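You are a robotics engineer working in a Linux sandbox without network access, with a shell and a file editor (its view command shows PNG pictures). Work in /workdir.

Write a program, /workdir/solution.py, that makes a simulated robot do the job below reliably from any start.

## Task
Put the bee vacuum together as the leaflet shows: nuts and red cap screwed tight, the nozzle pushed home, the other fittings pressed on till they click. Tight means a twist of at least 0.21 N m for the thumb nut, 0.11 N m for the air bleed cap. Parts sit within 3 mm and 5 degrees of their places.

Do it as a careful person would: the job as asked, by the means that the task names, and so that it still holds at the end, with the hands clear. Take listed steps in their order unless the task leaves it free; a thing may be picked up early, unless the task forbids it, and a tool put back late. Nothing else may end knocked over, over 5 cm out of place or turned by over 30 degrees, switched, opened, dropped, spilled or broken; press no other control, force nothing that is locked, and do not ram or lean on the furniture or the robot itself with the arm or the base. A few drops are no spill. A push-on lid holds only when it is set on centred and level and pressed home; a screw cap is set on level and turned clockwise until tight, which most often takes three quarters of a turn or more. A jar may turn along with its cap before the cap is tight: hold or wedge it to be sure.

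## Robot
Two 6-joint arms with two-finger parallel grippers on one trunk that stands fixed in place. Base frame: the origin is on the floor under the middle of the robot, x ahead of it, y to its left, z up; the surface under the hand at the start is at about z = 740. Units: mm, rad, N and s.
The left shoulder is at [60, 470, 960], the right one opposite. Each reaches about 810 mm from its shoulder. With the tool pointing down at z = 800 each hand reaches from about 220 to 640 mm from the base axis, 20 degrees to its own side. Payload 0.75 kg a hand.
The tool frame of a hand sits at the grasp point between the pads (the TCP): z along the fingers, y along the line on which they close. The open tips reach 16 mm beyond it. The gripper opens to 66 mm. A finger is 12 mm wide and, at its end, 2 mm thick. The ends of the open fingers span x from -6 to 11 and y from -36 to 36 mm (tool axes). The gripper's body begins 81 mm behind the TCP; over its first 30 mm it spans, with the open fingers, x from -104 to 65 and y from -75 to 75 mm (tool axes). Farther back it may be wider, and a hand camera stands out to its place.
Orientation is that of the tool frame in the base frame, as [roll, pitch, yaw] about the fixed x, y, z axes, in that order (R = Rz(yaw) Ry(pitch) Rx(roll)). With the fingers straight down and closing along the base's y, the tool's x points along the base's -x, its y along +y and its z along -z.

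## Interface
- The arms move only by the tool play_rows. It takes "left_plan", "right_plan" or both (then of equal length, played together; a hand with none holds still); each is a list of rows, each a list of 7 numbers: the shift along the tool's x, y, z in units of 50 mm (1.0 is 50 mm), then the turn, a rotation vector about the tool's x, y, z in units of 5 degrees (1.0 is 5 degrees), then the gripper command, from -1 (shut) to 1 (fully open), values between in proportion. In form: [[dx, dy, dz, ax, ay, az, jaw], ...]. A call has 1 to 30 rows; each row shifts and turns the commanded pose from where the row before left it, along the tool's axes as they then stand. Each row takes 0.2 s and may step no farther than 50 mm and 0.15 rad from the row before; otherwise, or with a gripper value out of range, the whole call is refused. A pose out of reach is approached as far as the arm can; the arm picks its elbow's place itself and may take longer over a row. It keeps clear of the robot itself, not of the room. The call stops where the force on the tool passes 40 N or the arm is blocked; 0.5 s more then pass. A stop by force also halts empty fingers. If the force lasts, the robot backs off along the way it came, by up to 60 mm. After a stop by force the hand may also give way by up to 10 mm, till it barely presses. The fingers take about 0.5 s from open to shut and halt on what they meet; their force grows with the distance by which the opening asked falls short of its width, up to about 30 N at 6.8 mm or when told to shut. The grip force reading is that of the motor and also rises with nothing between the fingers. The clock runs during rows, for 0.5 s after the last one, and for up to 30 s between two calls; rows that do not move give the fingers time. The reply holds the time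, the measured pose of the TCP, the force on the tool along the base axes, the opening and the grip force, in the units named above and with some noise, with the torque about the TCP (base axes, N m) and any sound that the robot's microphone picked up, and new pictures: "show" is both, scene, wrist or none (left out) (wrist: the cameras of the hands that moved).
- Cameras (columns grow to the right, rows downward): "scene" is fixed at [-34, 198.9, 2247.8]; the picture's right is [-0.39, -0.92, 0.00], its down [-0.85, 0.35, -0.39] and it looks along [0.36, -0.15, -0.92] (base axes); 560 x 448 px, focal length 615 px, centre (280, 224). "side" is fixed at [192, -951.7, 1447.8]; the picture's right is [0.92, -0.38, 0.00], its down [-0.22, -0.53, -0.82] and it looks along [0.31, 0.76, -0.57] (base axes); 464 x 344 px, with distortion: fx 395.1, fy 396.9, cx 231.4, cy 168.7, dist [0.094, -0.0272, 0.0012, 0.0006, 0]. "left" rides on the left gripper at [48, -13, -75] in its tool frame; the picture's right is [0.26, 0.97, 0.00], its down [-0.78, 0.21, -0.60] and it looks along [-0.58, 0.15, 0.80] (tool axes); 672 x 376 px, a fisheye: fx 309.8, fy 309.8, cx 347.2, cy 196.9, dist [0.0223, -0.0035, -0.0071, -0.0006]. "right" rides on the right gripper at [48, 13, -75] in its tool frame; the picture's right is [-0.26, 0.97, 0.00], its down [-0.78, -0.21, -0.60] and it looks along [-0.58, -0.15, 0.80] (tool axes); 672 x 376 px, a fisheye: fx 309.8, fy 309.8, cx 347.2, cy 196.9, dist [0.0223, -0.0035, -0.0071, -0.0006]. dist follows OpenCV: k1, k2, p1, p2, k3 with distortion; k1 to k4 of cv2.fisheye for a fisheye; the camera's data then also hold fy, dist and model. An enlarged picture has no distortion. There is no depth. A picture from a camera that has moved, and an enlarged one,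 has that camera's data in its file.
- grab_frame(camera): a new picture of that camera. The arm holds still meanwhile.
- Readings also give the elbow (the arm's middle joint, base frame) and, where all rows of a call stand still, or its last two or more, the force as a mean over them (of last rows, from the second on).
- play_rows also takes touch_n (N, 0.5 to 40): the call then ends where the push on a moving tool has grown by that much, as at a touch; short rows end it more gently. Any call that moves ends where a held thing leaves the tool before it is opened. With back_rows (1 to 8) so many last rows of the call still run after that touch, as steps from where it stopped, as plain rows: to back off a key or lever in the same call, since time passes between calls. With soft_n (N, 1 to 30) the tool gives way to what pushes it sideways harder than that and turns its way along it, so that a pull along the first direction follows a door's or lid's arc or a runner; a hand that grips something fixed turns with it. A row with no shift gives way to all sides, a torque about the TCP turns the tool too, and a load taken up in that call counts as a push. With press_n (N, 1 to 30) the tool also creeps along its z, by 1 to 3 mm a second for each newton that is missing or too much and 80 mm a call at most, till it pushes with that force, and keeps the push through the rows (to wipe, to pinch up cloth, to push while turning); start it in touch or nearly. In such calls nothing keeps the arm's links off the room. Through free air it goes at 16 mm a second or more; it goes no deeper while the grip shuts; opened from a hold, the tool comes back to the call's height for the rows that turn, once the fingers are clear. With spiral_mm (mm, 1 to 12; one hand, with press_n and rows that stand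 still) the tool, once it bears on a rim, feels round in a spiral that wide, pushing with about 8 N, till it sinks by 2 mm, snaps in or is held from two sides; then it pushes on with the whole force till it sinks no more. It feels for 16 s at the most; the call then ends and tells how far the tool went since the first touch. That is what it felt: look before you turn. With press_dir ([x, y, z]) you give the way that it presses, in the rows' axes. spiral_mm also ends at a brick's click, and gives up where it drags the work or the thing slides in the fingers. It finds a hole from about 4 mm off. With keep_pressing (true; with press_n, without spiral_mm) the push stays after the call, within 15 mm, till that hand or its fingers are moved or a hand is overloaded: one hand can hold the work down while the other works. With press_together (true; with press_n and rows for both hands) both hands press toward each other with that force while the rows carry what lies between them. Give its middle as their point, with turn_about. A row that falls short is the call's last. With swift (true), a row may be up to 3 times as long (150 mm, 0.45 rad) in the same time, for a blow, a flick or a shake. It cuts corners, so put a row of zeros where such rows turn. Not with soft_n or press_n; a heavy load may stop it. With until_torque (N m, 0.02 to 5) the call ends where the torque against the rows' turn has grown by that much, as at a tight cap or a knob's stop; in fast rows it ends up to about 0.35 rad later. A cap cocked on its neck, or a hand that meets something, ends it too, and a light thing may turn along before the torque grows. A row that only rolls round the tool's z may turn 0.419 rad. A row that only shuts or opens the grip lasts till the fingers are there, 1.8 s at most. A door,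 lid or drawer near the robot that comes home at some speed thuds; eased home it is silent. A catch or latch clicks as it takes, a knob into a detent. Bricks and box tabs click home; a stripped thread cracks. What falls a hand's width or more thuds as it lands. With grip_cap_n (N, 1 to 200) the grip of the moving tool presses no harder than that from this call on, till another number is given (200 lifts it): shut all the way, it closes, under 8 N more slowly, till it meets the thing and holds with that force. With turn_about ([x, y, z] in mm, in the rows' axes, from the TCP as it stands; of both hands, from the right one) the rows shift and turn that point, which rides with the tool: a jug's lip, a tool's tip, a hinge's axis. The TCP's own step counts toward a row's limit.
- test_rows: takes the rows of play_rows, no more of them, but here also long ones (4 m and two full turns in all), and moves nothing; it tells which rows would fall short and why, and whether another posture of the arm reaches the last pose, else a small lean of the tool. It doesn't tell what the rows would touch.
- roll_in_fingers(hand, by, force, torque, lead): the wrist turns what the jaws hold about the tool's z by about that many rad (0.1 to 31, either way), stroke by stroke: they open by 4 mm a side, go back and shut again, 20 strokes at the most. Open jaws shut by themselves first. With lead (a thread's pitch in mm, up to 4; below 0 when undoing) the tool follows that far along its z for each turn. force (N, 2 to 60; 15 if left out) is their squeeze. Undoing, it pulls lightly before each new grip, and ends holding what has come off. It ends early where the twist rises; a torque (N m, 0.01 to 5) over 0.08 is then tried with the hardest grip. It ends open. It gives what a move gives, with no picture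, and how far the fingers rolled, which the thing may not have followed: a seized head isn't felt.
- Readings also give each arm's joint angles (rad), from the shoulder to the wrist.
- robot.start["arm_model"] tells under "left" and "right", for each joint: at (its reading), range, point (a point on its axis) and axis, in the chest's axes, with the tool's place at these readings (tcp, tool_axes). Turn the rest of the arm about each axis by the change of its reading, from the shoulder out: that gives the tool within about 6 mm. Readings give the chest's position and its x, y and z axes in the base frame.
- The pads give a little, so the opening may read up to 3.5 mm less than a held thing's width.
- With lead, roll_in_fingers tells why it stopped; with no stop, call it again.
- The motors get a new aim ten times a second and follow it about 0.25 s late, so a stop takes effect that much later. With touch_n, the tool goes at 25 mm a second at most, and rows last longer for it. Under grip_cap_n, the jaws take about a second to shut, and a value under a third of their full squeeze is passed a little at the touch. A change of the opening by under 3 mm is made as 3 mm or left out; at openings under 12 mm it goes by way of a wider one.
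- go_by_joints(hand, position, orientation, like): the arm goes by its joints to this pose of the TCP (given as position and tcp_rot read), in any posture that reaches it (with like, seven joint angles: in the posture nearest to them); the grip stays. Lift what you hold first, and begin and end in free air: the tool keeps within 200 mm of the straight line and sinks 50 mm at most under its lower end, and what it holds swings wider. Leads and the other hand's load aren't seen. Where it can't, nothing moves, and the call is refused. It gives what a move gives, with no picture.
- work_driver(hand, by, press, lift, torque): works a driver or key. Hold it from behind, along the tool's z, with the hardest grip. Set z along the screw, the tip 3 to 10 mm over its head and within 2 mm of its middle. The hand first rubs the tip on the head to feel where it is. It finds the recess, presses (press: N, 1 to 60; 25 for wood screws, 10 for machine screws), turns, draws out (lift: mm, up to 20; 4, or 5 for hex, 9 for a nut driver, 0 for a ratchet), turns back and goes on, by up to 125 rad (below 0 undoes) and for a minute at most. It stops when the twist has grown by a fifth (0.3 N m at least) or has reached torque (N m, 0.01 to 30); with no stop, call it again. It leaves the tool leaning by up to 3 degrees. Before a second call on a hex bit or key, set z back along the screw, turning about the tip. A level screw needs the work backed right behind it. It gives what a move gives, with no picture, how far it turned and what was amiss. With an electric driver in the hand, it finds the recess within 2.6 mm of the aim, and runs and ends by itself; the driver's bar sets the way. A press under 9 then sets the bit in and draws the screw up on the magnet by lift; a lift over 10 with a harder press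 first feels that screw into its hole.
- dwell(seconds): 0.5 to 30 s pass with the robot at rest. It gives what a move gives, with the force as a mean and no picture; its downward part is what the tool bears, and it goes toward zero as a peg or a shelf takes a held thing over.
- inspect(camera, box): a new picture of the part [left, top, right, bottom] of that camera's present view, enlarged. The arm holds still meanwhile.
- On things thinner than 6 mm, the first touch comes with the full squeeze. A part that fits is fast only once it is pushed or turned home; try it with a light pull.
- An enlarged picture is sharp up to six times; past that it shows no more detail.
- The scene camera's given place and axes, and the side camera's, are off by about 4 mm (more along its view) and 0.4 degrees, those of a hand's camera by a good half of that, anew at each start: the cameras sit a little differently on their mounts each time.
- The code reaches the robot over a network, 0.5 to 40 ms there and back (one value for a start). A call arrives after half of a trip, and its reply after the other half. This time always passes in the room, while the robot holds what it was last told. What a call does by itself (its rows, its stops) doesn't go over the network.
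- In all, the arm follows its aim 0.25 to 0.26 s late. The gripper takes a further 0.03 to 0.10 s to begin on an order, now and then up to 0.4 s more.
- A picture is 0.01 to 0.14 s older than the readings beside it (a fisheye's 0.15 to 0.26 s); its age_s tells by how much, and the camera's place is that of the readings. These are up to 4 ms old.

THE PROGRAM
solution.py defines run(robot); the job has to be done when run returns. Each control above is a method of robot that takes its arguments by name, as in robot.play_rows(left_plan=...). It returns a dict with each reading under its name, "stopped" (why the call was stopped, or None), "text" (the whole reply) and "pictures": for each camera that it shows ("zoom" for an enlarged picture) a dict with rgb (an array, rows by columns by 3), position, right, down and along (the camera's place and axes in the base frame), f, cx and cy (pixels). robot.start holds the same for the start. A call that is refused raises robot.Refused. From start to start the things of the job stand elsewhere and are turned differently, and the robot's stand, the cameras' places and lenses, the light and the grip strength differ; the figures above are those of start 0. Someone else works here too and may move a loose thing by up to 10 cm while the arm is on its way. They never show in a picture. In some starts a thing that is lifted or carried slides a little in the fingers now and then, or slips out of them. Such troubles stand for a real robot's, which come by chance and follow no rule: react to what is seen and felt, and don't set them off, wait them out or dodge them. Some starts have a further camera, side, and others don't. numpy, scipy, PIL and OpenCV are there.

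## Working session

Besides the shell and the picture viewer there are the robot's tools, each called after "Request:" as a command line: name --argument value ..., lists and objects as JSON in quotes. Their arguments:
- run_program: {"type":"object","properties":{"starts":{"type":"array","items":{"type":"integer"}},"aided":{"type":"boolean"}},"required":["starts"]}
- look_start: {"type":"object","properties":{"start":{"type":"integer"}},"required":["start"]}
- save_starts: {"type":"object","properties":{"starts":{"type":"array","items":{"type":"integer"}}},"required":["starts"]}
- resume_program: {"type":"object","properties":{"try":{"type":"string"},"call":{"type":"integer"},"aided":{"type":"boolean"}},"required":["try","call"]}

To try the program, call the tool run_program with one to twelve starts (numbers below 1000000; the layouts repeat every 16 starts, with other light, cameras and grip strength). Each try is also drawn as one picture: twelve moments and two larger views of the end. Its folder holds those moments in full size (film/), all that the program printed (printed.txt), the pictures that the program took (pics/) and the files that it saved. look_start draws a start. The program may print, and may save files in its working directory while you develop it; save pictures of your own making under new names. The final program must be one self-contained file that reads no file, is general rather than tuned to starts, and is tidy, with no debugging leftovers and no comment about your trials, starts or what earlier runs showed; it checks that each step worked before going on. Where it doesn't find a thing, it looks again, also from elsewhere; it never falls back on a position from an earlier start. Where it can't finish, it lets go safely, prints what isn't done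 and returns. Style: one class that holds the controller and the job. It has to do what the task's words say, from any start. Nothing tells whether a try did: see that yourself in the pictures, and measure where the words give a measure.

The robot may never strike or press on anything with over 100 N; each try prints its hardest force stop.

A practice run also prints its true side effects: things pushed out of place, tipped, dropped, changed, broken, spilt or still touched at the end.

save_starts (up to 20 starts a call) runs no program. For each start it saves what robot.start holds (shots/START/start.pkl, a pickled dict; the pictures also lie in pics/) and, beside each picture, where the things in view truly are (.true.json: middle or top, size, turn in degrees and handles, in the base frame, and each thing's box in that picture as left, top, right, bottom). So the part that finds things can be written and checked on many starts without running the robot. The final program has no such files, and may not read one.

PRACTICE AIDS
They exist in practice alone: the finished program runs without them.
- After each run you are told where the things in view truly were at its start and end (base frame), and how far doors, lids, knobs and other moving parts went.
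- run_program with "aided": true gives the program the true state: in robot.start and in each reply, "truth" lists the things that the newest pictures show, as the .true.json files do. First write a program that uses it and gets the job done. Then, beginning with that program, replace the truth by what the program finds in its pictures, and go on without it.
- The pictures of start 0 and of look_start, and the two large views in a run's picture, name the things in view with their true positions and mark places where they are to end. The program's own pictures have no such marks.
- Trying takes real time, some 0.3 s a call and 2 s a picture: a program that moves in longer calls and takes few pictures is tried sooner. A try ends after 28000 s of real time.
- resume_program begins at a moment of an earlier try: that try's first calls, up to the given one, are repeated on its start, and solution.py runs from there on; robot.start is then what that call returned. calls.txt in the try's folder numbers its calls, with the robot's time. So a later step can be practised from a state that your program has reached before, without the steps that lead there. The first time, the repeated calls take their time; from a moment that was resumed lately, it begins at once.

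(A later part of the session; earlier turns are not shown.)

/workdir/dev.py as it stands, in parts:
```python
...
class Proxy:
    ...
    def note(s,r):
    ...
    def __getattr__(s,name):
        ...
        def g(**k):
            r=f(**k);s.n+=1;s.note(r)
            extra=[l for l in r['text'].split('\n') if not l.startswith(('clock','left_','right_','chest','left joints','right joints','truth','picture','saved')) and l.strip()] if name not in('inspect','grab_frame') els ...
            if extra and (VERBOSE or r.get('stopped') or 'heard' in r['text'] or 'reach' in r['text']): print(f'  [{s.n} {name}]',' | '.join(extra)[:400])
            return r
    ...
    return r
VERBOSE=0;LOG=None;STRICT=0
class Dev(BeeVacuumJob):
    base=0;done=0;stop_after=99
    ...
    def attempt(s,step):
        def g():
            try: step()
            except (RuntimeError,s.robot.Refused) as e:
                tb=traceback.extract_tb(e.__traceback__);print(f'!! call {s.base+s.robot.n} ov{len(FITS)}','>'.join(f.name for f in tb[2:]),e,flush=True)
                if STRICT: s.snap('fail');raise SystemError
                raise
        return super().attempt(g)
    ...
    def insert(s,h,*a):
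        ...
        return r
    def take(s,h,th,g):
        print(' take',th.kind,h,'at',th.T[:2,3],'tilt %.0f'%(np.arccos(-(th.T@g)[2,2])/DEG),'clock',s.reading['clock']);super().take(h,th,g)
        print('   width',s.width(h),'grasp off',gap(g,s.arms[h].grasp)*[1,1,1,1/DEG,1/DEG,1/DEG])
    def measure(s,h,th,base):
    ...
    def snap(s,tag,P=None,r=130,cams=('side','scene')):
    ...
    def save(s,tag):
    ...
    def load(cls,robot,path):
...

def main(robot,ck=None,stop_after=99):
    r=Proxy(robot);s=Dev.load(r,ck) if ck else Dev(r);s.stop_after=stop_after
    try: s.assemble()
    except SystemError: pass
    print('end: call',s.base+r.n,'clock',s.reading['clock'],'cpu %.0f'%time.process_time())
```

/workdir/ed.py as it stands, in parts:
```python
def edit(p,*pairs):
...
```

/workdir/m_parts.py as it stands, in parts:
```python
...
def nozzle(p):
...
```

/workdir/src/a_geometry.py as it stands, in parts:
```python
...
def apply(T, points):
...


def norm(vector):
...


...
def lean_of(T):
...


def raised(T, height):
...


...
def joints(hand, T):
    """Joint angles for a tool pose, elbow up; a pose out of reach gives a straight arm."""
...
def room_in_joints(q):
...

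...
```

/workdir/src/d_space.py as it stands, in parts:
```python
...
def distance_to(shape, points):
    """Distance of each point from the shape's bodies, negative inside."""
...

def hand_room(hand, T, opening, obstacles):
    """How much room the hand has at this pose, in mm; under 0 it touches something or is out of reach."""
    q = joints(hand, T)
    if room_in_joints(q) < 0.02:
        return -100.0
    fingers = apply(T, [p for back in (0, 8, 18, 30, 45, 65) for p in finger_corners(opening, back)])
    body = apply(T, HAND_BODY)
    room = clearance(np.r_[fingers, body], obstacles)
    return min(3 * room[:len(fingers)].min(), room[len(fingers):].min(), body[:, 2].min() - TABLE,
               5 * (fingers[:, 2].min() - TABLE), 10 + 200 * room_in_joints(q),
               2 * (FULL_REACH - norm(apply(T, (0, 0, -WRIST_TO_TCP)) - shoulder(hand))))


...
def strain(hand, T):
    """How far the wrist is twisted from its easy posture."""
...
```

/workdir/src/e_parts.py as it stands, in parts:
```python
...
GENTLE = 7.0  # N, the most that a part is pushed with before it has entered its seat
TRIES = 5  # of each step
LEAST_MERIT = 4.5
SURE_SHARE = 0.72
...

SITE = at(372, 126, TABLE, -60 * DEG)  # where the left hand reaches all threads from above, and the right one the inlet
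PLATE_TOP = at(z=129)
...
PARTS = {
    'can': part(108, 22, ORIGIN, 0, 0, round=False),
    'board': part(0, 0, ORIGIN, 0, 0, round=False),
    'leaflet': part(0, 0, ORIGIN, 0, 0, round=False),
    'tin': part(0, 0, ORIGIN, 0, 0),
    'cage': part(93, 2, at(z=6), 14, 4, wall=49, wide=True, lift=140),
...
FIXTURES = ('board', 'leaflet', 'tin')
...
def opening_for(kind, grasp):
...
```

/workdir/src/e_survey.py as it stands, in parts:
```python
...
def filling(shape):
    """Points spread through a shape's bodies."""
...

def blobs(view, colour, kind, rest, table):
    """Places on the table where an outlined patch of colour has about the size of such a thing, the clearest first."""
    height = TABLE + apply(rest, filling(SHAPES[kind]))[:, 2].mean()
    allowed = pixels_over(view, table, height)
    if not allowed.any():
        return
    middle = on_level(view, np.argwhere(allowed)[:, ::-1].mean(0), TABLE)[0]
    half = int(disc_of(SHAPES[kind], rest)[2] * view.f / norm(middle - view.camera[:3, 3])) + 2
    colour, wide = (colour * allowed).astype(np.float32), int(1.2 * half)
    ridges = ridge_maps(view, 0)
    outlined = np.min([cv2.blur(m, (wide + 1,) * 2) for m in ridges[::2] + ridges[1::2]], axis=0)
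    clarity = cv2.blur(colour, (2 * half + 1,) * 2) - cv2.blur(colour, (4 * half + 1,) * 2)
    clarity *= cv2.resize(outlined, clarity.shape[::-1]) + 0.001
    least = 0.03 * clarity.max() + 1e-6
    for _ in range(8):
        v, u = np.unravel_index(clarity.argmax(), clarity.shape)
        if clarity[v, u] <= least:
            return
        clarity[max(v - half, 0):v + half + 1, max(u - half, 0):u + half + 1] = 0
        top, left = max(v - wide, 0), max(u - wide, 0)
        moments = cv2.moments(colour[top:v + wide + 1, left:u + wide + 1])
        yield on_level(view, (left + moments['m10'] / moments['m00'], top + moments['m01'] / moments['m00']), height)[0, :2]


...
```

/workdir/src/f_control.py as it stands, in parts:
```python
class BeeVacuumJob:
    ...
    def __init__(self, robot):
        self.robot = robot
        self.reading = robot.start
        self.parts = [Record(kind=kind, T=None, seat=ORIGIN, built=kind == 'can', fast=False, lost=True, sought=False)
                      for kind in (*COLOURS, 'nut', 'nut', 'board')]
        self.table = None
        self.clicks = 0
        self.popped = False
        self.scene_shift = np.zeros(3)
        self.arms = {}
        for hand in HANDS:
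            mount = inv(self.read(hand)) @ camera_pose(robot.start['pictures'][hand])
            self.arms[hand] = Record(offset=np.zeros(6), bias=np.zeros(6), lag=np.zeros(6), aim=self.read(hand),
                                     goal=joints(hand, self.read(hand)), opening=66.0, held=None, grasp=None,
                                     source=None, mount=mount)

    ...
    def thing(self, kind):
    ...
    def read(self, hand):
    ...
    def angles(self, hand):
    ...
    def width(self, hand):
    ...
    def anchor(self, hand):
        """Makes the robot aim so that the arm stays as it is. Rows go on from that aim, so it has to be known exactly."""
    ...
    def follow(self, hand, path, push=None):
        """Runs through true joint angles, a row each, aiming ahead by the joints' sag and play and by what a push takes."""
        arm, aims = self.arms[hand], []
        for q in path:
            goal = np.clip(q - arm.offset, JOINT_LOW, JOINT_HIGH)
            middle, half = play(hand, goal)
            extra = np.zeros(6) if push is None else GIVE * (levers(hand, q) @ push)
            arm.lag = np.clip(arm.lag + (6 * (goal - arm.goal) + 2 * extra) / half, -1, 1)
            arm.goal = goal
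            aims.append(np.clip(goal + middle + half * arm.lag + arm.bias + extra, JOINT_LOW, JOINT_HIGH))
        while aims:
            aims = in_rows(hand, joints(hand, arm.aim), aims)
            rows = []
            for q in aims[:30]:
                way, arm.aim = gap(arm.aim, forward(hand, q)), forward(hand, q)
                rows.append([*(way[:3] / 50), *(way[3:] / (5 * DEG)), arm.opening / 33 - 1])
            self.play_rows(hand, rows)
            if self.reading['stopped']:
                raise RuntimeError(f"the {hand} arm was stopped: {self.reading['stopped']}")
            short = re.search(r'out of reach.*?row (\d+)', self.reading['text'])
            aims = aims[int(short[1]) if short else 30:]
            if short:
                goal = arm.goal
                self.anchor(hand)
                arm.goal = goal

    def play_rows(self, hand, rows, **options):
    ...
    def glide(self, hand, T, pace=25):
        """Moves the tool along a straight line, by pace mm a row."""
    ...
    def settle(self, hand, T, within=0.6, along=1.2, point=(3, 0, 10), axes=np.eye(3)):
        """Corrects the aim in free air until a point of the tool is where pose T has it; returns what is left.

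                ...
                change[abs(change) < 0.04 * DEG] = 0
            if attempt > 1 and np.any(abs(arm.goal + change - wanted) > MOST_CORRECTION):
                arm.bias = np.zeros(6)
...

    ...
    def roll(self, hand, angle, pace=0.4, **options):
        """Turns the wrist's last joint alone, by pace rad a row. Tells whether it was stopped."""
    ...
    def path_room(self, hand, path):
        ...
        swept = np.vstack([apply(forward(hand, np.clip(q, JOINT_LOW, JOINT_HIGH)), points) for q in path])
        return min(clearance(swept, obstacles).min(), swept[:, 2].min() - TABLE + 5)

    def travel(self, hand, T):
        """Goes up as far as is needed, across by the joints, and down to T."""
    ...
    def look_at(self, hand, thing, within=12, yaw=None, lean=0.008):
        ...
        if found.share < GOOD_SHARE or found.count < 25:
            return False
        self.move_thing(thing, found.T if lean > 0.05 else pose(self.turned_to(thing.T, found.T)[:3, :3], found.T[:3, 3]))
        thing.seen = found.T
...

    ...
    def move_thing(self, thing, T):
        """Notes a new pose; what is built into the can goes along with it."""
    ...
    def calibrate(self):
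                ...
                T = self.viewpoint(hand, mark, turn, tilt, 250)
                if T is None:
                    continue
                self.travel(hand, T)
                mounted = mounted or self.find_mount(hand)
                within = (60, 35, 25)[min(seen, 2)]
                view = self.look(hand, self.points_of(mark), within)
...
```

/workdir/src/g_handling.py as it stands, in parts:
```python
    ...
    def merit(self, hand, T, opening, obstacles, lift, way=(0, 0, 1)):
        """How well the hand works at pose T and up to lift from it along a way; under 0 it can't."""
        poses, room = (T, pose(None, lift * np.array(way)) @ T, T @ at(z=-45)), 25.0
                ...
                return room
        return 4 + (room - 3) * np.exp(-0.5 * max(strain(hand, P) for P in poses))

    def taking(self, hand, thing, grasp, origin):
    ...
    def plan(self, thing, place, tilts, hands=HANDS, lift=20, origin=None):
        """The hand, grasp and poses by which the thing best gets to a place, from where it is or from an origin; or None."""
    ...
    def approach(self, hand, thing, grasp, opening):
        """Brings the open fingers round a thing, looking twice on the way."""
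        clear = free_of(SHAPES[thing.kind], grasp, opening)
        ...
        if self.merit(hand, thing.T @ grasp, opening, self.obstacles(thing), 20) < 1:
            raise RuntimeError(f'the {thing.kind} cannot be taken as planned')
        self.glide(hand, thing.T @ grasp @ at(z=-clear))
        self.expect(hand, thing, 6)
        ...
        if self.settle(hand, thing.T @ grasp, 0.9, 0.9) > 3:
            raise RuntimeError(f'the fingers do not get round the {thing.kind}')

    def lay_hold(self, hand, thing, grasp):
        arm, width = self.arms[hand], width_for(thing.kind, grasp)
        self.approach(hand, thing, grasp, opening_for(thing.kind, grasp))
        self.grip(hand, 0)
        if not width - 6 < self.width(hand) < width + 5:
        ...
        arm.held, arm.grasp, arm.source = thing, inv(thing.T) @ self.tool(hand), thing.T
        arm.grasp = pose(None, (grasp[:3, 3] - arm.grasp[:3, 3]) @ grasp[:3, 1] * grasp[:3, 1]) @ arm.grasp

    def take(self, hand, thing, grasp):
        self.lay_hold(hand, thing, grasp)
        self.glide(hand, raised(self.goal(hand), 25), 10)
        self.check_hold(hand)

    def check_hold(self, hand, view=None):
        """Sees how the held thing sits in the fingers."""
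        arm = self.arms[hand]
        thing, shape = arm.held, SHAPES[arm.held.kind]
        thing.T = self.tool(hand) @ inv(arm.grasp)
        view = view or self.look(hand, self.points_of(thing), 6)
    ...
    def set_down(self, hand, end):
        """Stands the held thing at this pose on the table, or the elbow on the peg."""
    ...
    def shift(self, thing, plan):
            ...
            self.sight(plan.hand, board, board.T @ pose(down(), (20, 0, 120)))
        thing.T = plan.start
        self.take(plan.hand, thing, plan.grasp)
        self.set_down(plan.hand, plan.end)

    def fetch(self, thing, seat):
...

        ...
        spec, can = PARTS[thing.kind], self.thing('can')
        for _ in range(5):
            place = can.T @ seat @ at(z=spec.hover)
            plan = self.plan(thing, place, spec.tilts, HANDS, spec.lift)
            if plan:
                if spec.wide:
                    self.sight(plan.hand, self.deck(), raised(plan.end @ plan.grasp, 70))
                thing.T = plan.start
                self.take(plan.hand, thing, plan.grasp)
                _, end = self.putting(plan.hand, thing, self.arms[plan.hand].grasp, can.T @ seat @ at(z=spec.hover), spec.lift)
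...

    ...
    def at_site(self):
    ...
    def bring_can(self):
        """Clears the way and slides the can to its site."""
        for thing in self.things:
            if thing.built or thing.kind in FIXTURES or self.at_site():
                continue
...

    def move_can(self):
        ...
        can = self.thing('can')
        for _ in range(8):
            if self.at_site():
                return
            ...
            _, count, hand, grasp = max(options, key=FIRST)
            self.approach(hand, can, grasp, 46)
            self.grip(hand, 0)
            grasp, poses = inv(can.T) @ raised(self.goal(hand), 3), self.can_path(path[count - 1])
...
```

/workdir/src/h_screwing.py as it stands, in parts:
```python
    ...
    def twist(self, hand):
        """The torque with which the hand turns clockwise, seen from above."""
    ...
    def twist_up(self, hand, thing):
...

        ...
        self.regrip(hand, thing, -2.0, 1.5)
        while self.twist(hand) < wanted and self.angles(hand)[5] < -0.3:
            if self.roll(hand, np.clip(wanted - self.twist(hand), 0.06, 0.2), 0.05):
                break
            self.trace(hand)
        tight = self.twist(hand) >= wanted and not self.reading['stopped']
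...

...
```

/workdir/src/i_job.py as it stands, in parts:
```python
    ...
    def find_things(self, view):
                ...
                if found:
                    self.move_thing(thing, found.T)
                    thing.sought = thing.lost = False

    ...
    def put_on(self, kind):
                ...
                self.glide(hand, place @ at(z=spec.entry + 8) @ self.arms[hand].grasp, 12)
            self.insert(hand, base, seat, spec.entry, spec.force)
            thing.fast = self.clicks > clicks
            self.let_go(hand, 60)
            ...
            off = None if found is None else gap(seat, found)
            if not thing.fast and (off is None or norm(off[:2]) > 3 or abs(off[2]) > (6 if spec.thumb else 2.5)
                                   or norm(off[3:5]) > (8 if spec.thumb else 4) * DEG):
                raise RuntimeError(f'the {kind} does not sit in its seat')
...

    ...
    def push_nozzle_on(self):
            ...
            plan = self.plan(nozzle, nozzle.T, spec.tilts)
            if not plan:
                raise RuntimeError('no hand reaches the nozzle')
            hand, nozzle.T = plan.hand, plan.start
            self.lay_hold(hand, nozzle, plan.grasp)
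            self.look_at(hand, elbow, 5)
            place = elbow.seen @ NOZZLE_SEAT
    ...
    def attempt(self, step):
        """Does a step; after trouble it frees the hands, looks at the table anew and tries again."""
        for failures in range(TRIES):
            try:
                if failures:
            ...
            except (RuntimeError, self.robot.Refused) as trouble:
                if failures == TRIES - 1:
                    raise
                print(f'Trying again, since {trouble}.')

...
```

```bash
cd /workdir && python - <<'E'
from ed import *
edit('src/d_space.py',
('''def hand_room(hand, T, opening, obstacles):''','''def off_trunk(points):
    """How far the points stay from the robot's own beam and shoulders."""
    x, y, z = points.T
    beside = np.hypot(x - 60, abs(y) - 470)
    return min(np.maximum(np.minimum(x - 152, beside - 120), z - 885).min(), np.maximum(beside - 80, z - 1020).min())


def hand_room(hand, T, opening, obstacles):'''),
('''               5 * (fingers[:, 2].min() - TABLE), 10 + 200 * room_in_joints(q),
''','''               5 * (fingers[:, 2].min() - TABLE), 10 + 200 * room_in_joints(q), off_trunk(np.r_[fingers, body]),
'''))
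edit('src/f_control.py',
('''        while aims:
            aims = in_rows''','''        shortfalls = 0
        while aims:
            aims = in_rows'''),
('''            aims = aims[int(short[1]) if short else 30:]
            if short:
                goal = arm.goal
                self.anchor(hand)
                arm.goal = goal
''','''            aims = aims[int(short[1]) + 2 * shortfalls if short else 30:]
            if short:
                goal, shortfalls = arm.goal, shortfalls + 1
                self.anchor(hand)
                if shortfalls > 4:
                    raise RuntimeError(f'the {hand} arm does not reach that far')
                arm.goal = goal
'''),
('''            if attempt > 1 and np.any(abs(arm.goal + change - wanted) > MOST_CORRECTION):''',
'''            if attempt > 1 and np.any(abs(arm.goal + change - wanted) > MOST_CORRECTION) and norm(gap(self.goal(hand), tool)[:3]) > 12:'''),
('''swept[:, 2].min() - TABLE + 5)''','''swept[:, 2].min() - TABLE + 5, off_trunk(swept) + 10)'''),
('''        self.table = None
''','''        self.table = None
        self.troubles = []
'''),
('''                if T is None:
                    continue
                self.travel(hand, T)
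''','''                if T is None:
                    continue
                with suppress(RuntimeError):
                    self.travel(hand, T)
'''))
edit('src/g_handling.py',
('''        return 4 + (room - 3) * np.exp(-0.5 * max(strain(hand, P) for P in poses))
''','''        merit = 4 + (room - 3) * np.exp(-0.5 * max(strain(hand, P) for P in poses))
        for troubled, P in self.troubles:
            if troubled == hand and norm(P[:3, 3] - T[:3, 3]) < 110 and norm(P[:3, :3] - T[:3, :3]) < 0.3:
                merit = min(merit, LEAST_MERIT + 0.3 * (merit - LEAST_MERIT))
        return merit
'''),
('''        """How well the hand works at pose T and up to lift from it along a way; under 0 it can't."""''',
'''        """How well the hand works at pose T and up to lift from it along a way; under 4 it can't.

        A pose counts for less where a try has just gone wrong."""'''),
('''        """Brings the open fingers round a thing, looking twice on the way."""''',
'''        """Brings the open fingers round a thing, looking twice on the way. Tells whether the grasp suits what is seen."""'''),
('''            raise RuntimeError(f'the {thing.kind} cannot be taken as planned')
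''','''            return False
'''),
('''            raise RuntimeError(f'the fingers do not get round the {thing.kind}')

    def lay_hold''','''            raise RuntimeError(f'the fingers do not get round the {thing.kind}')
        return True

    def lay_hold'''),
('''        self.approach(hand, thing, grasp, opening_for(thing.kind, grasp))
''','''        if not self.approach(hand, thing, grasp, opening_for(thing.kind, grasp)):
            return False
'''),
('''grasp[:3, 1] * grasp[:3, 1]) @ arm.grasp

    def take(self, hand, thing, grasp):
        self.lay_hold(hand, thing, grasp)
        self.glide(hand, raised(self.goal(hand), 25), 10)
        self.check_hold(hand)
''','''grasp[:3, 1] * grasp[:3, 1]) @ arm.grasp
        return True

    def take(self, thing, plan):
        """Lifts a thing. Tells whether it did; if not, the thing stands otherwise than the plan supposed."""
        thing.T = plan.start
        if not self.lay_hold(plan.hand, thing, plan.grasp):
            return False
        self.glide(plan.hand, raised(self.goal(plan.hand), 25), 10)
        self.check_hold(plan.hand)
        return True
'''),
('''        thing.T = plan.start
        self.take(plan.hand, thing, plan.grasp)
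        self.set_down(plan.hand, plan.end)
''','''        if self.take(thing, plan):
            self.set_down(plan.hand, plan.end)
'''),
('''        for _ in range(5):
            place = can.T''','''        for _ in range(8):
            place = can.T'''),
('''                thing.T = plan.start
                self.take(plan.hand, thing, plan.grasp)
''','''                if not self.take(thing, plan):
                    continue
'''),
('''        for thing in self.things:
            if thing.built or thing.kind in FIXTURES or self.at_site():''','''        for thing in self.things * 2:
            if thing.built or thing.kind in FIXTURES or self.at_site():'''),
('''            self.approach(hand, can, grasp, 46)
''','''            if not self.approach(hand, can, grasp, 46):
                continue
'''))
edit('src/h_screwing.py',
('''        while self.twist(hand) < wanted and self.angles(hand)[5] < -0.3:
            if self.roll(hand, np.clip(wanted - self.twist(hand), 0.06, 0.2), 0.05):
                break
''','''        for _ in range(30):
            missing = wanted - self.twist(hand)
            if missing <= 0 or self.angles(hand)[5] > -0.3 or self.roll(hand, np.clip(missing, 0.06, 0.2), 0.05):
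                break
'''))
edit('src/e_parts.py',('SITE = at(372, 126, TABLE, -60 * DEG)','SITE = at(372, 126, TABLE, -53 * DEG)'),
('TRIES = 5  # of each step\n','TRIES = 6  # of each step\nPATIENCE = 3600  # s, after which a step is not tried again\n'))
edit('src/i_job.py',
('''                    self.move_thing(thing, found.T)
                    thing.sought''','''                    if thing.lost or not same_place(SHAPES[thing.kind], thing.T, found.T):  # the hands have seen it better
                        self.move_thing(thing, found.T)
                    thing.sought'''),
('''            self.insert(hand, base, seat, spec.entry, spec.force)
''','''            short = self.insert(hand, base, seat, spec.entry, spec.force)
'''),
('''abs(off[2]) > (6 if spec.thumb else 2.5)
''','''min(abs(off[2]), short) > (6 if spec.thumb else 2)
'''),
('''            if not plan:
                raise RuntimeError('no hand reaches the nozzle')
            hand, nozzle.T = plan.hand, plan.start
            self.lay_hold(hand, nozzle, plan.grasp)
''','''            if plan:
                hand, nozzle.T = plan.hand, plan.start
            if not plan or not self.lay_hold(hand, nozzle, plan.grasp):
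                raise RuntimeError('no hand reaches the nozzle')
'''),
('''        for failures in range(TRIES):
            try:''','''        self.troubles = []
        for failures in range(TRIES):
            try:'''),
('''                if failures == TRIES - 1:
                    raise
''','''                if failures == TRIES - 1 or self.reading['clock'] > PATIENCE:
                    raise
                self.troubles += [(hand, self.goal(hand)) for hand in HANDS]
'''))
edit('src/e_survey.py',
('''def blobs(view''','''def same_place(shape, A, B):
    """Whether a shape fills nearly the same room at both poses."""
    return np.percentile(distance_to(shape, apply(inv(A) @ B, filling(shape))), 95) < 7


def blobs(view'''))
edit('dev.py',
('''    def take(s,h,th,g):
        print(' take',th.kind,h,'at',th.T[:2,3],'tilt %.0f'%(np.arccos(-(th.T@g)[2,2])/DEG),'clock',s.reading['clock']);super().take(h,th,g)
        print('   width',s.width(h),'grasp off',gap(g,s.arms[h].grasp)*[1,1,1,1/DEG,1/DEG,1/DEG])''',
'''    def take(s,th,p):
        h,g=p.hand,p.grasp;print(' take',th.kind,h,'at',p.start[:3,3].round(),'lean %.0f tilt %.0f merit %.1f'%(lean_of(p.start)/DEG,np.arccos(-(p.start@g)[2,2])/DEG,p.merit),'call',s.base+s.robot.n,flush=True);r=super().take(th,p)
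        if r: print('   width',s.width(h),'grasp off',(gap(g,s.arms[h].grasp)*[1,1,1,1/DEG,1/DEG,1/DEG]).round(1))
        else: print('   ?? REPLAN',th.T[:3,3])
        return r'''),
('''            r=f(**k);s.n+=1;s.note(r)
''','''            if time.time()-T0>WATCH or s.n>3500: print('!! WATCHDOG');raise SystemError
            r=f(**k);s.n+=1;s.note(r)
            if name not in('inspect','grab_frame'):
                fr=[x.name for x in traceback.extract_stack()[-12:-1] if x.filename.endswith('job.py')]
                LOGF.write(json.dumps(dict(n=s.n,name=name,ov=len(FITS),st='>'.join(fr),k={a:b for a,b in k.items() if 'plan' not in a},h=[a[:-5] for a in k if 'plan' in a],rows=max([len(b) for a,b in k.items() if 'plan' in a]+[0]),r={a:b for a,b in r.items() if a not in('pictures','truth','text')},aim={h:joints(h,a.aim).round(4).tolist() for h,a in getattr(s,'arms',{}).items()}),default=lambda o:np.asarray(o).tolist())+'\\n');LOGF.flush()
'''),
('''VERBOSE=0;LOG=None;STRICT=0
''','''VERBOSE=0;LOG=None;STRICT=0;T0=time.time();WATCH=42*60
'''),
('''    r=Proxy(robot);s=Dev.load(r,ck) if ck else Dev(r);s.stop_after=stop_after
''','''    global LOGF
    LOGF=open('log.jsonl','w');r=Proxy(robot);s=Dev.load(r,ck) if ck else Dev(r);s.stop_after=stop_after;r.arms=s.arms
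'''),
('''    except SystemError: pass
''','''    except SystemError: pass
    except Exception: print('!! CRASH',traceback.format_exc()[-1200:]);s.save('crash')
'''),
('''                if STRICT: s.snap('fail');raise SystemError
''','''                s.save('err%d'%(s.base+s.robot.n))
                if STRICT: s.snap('fail');raise SystemError
'''))
E
cat off.py; cat > /tmp/t.py <<'E'
exec(open('/workdir/off.py').read())
for run,ck,kind in (('074_start4','20','battery'),('074_start12','20','battery')):
    s=load(f'/workdir/runs/{run}/ck_{ck}.pkl');s.troubles=[];th=s.thing(kind);sp=PARTS[kind]
    p=s.plan(th,s.thing('can').T@sp.seat,sp.tilts,HANDS,sp.lift);print(p.hand,p.merit,joints(p.hand,p.end@at(z=16)@p.grasp),s.arms[p.hand].bias/DEG)
s=load('/workdir/runs/074_start6/ck_04.pkl');s.troubles=[];th=s.thing('ring');sp=PARTS['ring'];p=s.plan(th,s.thing('can').T@sp.seat@at(z=7),sp.tilts,HANDS,sp.lift);print(p.hand,p.merit,(p.start@p.grasp)[:3,3])
for th in s.things: print(th.kind,same_place(SHAPES[th.kind],th.T,at(4,3)@th.T),same_place(SHAPES[th.kind],th.T,at(14,3)@th.T),len(filling(SHAPES[th.kind])),end='; ')
E
python /tmp/t.py
```

```text
exec(open('/workdir/dev.py').read())
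class FakeRobot:
    class Refused(Exception): pass
    start={}
def load(p): return Dev.load(Proxy(FakeRobot()),p)
def pic(path):
    j=json.load(open(path.replace('.png','.json')));j['rgb']=cv2.imread(path)[...,::-1].copy()
    return j
def hview(s,hand,path,width):
    p=pic(path);arm=s.arms[hand]
    read=joints(hand,camera_pose(p)@inv(arm.given_mount));v=make_view(p,forward(hand,read+arm.offset)@arm.mount)
    v.read,v.tool=read,forward(hand,read+arm.offset);v.fingers=(finger_model(width),v.tool);return v
right 2.9637084596457584 [ 1.13  0.93  0.62 -0.4   1.14  0.76] [0. 0. 0. 0. 0. 0.]
right 2.1491370127461704 [ 0.9   0.94  0.58  0.49  1.27 -1.  ] [0. 0. 0. 0. 0. 0.]
left 4.4062285537477965 [239.65 127.12 759.  ]
leaflet True False 150; can True False 132; plate True False 150; ring True False 150; tin True False 150; cage top True False 150; cage True False 150; nozzle True False 150; elbow True False 150; motor True False 150; muffler True False 150; battery True False 150; filter True False 150; cap True False 150; nut True False 150; nut True False 150; nut True False 150; board True False 150; 
```

```bash
cd /workdir && sed -n 1,179p src/b_models.py
```

```text
# ---------------------------------------------------------------- edge models of the parts

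ORIGIN = np.eye(4)


def circle(r, z, frame=ORIGIN, count=40, span=(0, 360)):
    a = (span[0] + (np.arange(count) + 0.5) / count * (span[1] - span[0])) * DEG
    points = np.c_[r * np.cos(a), r * np.sin(a), np.full(count, z)]
    return 'edges', (apply(frame, points), np.c_[-np.sin(a), np.cos(a), 0 * a] @ frame[:3, :3].T)


def line(p, q, frame=ORIGIN, count=10):
    p, q = apply(frame, [p, q])
    share = (np.arange(count)[:, None] + 1) / (count + 1)
    return 'edges', (p + share * (q - p), np.tile((q - p) / norm(q - p), (count, 1)))


def flank(r0, z0, r1, z1, frame=ORIGIN, count=8):
    """The two outlines of a cone, which depend on the point of view."""
    return 'flanks', (r0, z0, r1, z1, frame, count)


def tube(outer, inner, z0, z1, frame=ORIGIN):
    return 'tubes', (outer, inner, z0, z1, inv(frame))


def solid(planes, frame=ORIGIN):
    """The convex body of all points p with plane[:3] . p < plane[3]."""
    planes = np.array(planes, float)
    normals = planes[:, :3] @ frame[:3, :3].T
    return 'solids', (normals, planes[:, 3] + normals @ frame[:3, 3])


def block(low, high, frame=ORIGIN):
    return solid(np.r_[np.c_[np.eye(3), high], -np.c_[np.eye(3), low]], frame)


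def turned(*profile, bore=0.0):
    """Edges and body of a part of revolution, from (radius, height) pairs going up."""
    pieces = [circle(r, z, count=67) for r, z in profile]
    for (r0, z0), (r1, z1) in zip(profile, profile[1:]):
        if z1 > z0:
            pieces.append(tube(min(r0, r1), bore, z0, z1))
        if z1 > z0 + 3.5:
            pieces.append(flank(r0, z0, r1, z1))
    return pieces


def model(pieces, rough=0.08):
    """rough: by how much facets or ribs depart from the edges."""
    shape = Record(rough=rough, **{kind: [data for name, data in pieces if name == kind]
                                   for kind in ('edges', 'flanks', 'tubes', 'solids')})
    girths = [circle(r, z, frame, 6)[1] for r, z, _, _, frame, _ in shape.flanks]
    shape.points = np.vstack([points for points, _ in shape.edges + girths])
    shape.low, shape.high = shape.points.min(0), shape.points.max(0)
    return shape


LUGS = [at(yaw=angle * DEG) @ at(98) for angle in (90, 200, 340)]
BETWEEN_LUGS = ((100, 190), (210, 330), (350, 440))
MOTOR_SEAT = at(-44, 24)
BLEED_NECK = at(0, -57)
BATTERY_BAY = at(49, 20)
ELBOW_TUBE = pose(rot(x=np.pi / 2), (0, 0, 55))
PEG = at(65, 0, 8)
LEAN_ON_PEG = pose(rot(x=7 * DEG))
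CRADLE = pose(rot(y=-np.pi / 2), (0, 1, 25))


def can_model():
    pieces = [tube(75, 72, 0, 120), tube(83, 72, 108.5, 114), tube(75, 0, 0, 3), circle(75, 0), flank(75, 0, 75, 100),
              circle(75, 120), circle(72, 120, count=60), circle(60, 20)]
    pieces += [circle(83, z, count=20, span=span) for span in BETWEEN_LUGS for z in (108.5, 114)]
    for lug in LUGS:
        pieces += [block((-20, -11, 107), (11, 11, 112.5), lug), line((11, -11, 112.5), (11, 11, 112.5), lug, 6),
                   tube(3, 0, 112.5, 134, lug), flank(3, 112.5, 3, 133, lug, 5), circle(2, 136, lug, 8)]
        pieces += [line((-15, y, 112.5), (11, y, 112.5), lug, 6) for y in (-11, 11)]
    return model(pieces)


def plate_model():
    seat, neck = MOTOR_SEAT, BLEED_NECK
    pieces = [tube(83, 0, 0, 5), tube(82, 0, 0, 6),
              tube(15, 12, 6, 25), circle(13.8, 26, count=24), circle(11.9, 26), circle(15, 6, count=24),
              tube(24, 20, 6, 12.8, seat), tube(22.8, 21.2, 6, 14, seat), circle(24, 6, seat), circle(20, 6, seat),
              circle(23.3, 13.5, seat, 24), circle(4, 6, seat, 8),
              tube(11, 7, 6, 15.5, neck), circle(9.5, 17, neck, 14), circle(6.9, 17, neck, 20)]
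    pieces += [circle(4, 6, seat @ at(yaw=k * 60 * DEG) @ at(12), 8) for k in range(6)]
    pieces += [circle(r, z, count=20, span=span) for span in BETWEEN_LUGS for r, z in ((82, 6), (83, 5))]
    for lug in LUGS:
        pieces += [circle(12, 6, lug, 14, (-86, 86)), circle(12, 0, lug, 8, (-86, 86)), tube(12, 0, 0, 6, lug),
                   block((-18, -11, 0), (0, 11, 6), lug)]
        pieces += [line((-16, y, 6), (-4, y, 6), lug, 4) for y in (-11, 11)]
    for bay in (BATTERY_BAY, BATTERY_BAY @ at(yaw=np.pi)):
        pieces += [block((15.5, -26.5, 6), (18.5, 26.5, 16), bay), block((-18.5, 23.5, 6), (18.5, 26.5, 16), bay)]
        for x, y, z in ((18.5, 26.5, 6), (18.5, 26.5, 18), (15.5, 23.5, 6)):
            pieces += [line((x, -y, z), (x, y, z), bay, 8), line((-x, y, z), (x, y, z), bay, 6)]
    return model(pieces)


def battery_model():
    pieces = [block((-15, -23, 0), (15, 23, 16.4)), block((-14.5, -22.5, 0), (14.5, 22.5, 49))]
    for frame in (ORIGIN, at(yaw=np.pi)):
        for x, y, z in ((15, 23, 0), (15, 23, 16.4), (14.5, 22.5, 49)):
            pieces += [line((x, -y, z), (x, y, z), frame, 14), line((-x, y, z), (x, y, z), frame)]
        for y in (-1, 1):
            pieces += [line((15, 23 * y, 0), (15, 23 * y, 16), frame, 4), line((14.4, 22.5 * y, 16), (14.4, 22.5 * y, 49), frame)]
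    return model(pieces, 0.2)


def elbow_model():
    pieces = [circle(18.5, 0), circle(18.5, 23, count=24), circle(15.2, 0, count=20), flank(18.5, 0, 18.5, 23, count=10),
              tube(18.5, 15.2, 0, 23.5), tube(14, 0, 21, 40), flank(14, 27, 14, 40, count=4)]
    for k, angle in enumerate((np.arange(18) + 0.5) * 5 * DEG):
        frame = pose(rot(x=angle), (0, -15 * (1 - np.cos(angle)), 40 + 15 * np.sin(angle)))
        pieces += [flank(14, -2, 14, 2, frame, 1)] + [tube(13.8, 0, -3, 3, frame)] * (k % 3 == 1)
    return model(pieces + [tube(14, 0, 15, 75, ELBOW_TUBE), flank(14, 15, 14, 75, ELBOW_TUBE, 24),
                           circle(14, 75, ELBOW_TUBE), circle(11.4, 75, ELBOW_TUBE, 24)])


def board_model():
    pieces = [block((-100, -27.7, 0), (93, 27.7, 8)), tube(14, 0, 0, 16, PEG), circle(14, 16, PEG), circle(14, 0, PEG, 20),
              flank(14, 0, 14, 16, PEG, 5), circle(2.9, 8, at(25), 8), circle(2.9, 8, at(-91), 8)]
    pieces += [line((-100, y, 8), (93, y, 8), count=24) for y in (-27.7, 27.7)]
    pieces += [line((x, -27.7, 8), (x, 27.7, 8)) for x in (-100, 93)]
    pieces += [block((x - 3, -22.5, 8), (x + 3, 22.5, 21)) for x in (-49, -5.5)]
    return model(pieces, 0.15)


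def leaflet_model():
    face = pose(rot(y=31 * DEG), (0, 0, 2))
    corners = [(0, -210, 0), (0, 210, 0), (0, 210, 297), (0, -210, 297)]
    behind = [(0, 1, 0, 210), (0, -1, 0, 210), (0, 0, -1, 0), (1, 0, 0, 155), (*-face[:3, 0], 0)]
    return model([line(p, q, face, 40) for p, q in zip(corners, corners[1:] + corners[:1])] + [solid(behind)], 1.0)


def finger_corners(opening, back):
    """Corners of both fingers' cross-sections at a distance back from the tips."""
    return [(x, side * (opening / 2 + y), 16 - back) for side in (1, -1)
            for x in (-1.5 - 0.342 * back, 8.5 + 0.202 * back) for y in (0.091 * back, 1.67 + 0.429 * back)]


def finger_model(opening):
    tip, middle, far = (np.reshape(finger_corners(opening, back), (2, 4, 3)) for back in (0, 25, 30))
    pieces = []
    for k, side in enumerate((1, -1)):
        pieces += [line(tip[k, 2], tip[k, 0], count=8), line(tip[k, 0], far[k, 0], count=20),
                   line(tip[k, 3], middle[k, 3], count=20), line(tip[k, 2], tip[k, 3], count=2),
                   solid([(0, 0, 1, 16), (0, 0, -1, 90), (1, 0, 0.202, 11.7), (-1, 0, 0.342, 7),
                          (0, -side, -0.06, -opening / 2 - 1.7), (0, side, 0.429, opening / 2 + 8.5)])]
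    return model(pieces, 0.02)


SHAPES = {
    'can': can_model(),
    'cage': model([tube(50, 48, 86, 100), circle(50, 100, count=60), circle(48, 100, count=60), circle(49.5, 0),
                   circle(50, 86), flank(50, 5, 50, 100), tube(50, 48, 0, 86), tube(49, 0, 0, 3)]),
    'cage top': model(turned((50, 6), (50, 9), bore=11.85) + turned((15, 9), (15, 22), bore=11.85) + [circle(11.85, 22)]),
    'ring': model([tube(83.5, 75.5, 0, 8)] + [circle(r, z, count=120) for r in (83.5, 75.5) for z in (0, 8)]),
    'plate': plate_model(),
    'stud': model([circle(2, 7, count=30), circle(3, 5.4, count=20), flank(3, 0.5, 3, 5.4), tube(3, 0, 0, 5.4)], 0.05),
    'nut': model([tube(14.1, 3.35, 4.9, 16), circle(14.1, 4.9, count=23), flank(14.1, 4.9, 14.1, 16), circle(14.1, 16, count=67),
                  circle(3.35, 16, count=16)], 0.3),
    'cap': model(turned((14.5, 0), (14.5, 15.3)), 0.25),
    'filter': model(turned((19.5, 1.5), (19.5, 16.5)) + [circle(18, 0), circle(18, 18), tube(18, 0, 0, 18)], 0.15),
    'motor': model(turned((27, 0), (27, 33.3), (27, 45.7)) + [tube(27, 0, 45, 62), tube(25, 0, 62, 64.7), tube(17.5, 0, 64, 75)]
                   + [flank(27, 46, 27, 62), circle(26.2, 63.3, count=30), circle(17.2, 74.6, count=24)]
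                   + [circle(r + d, 75.2, count=16) for r in (3.5, 7.5, 11.5) for d in (-0.7, 0.7)], 0.15),
    'battery': battery_model(),
    'muffler': model(turned((22.5, 0), (22.5, 22), (19, 26)), 0.15),
    'elbow': elbow_model(),
    'board': board_model(),
    'leaflet': leaflet_model(),
    'tin': model(turned((43, 0), (43, 55)), 0.6),
    'nozzle': model([circle(17, 0), flank(17, 0, 17, 60), flank(17, 60, 11, 90), circle(11, 90),
                     circle(8.7, 90, count=20), tube(17, 8.7, 0, 60), tube(11, 8.7, 60, 90)]),
}
```

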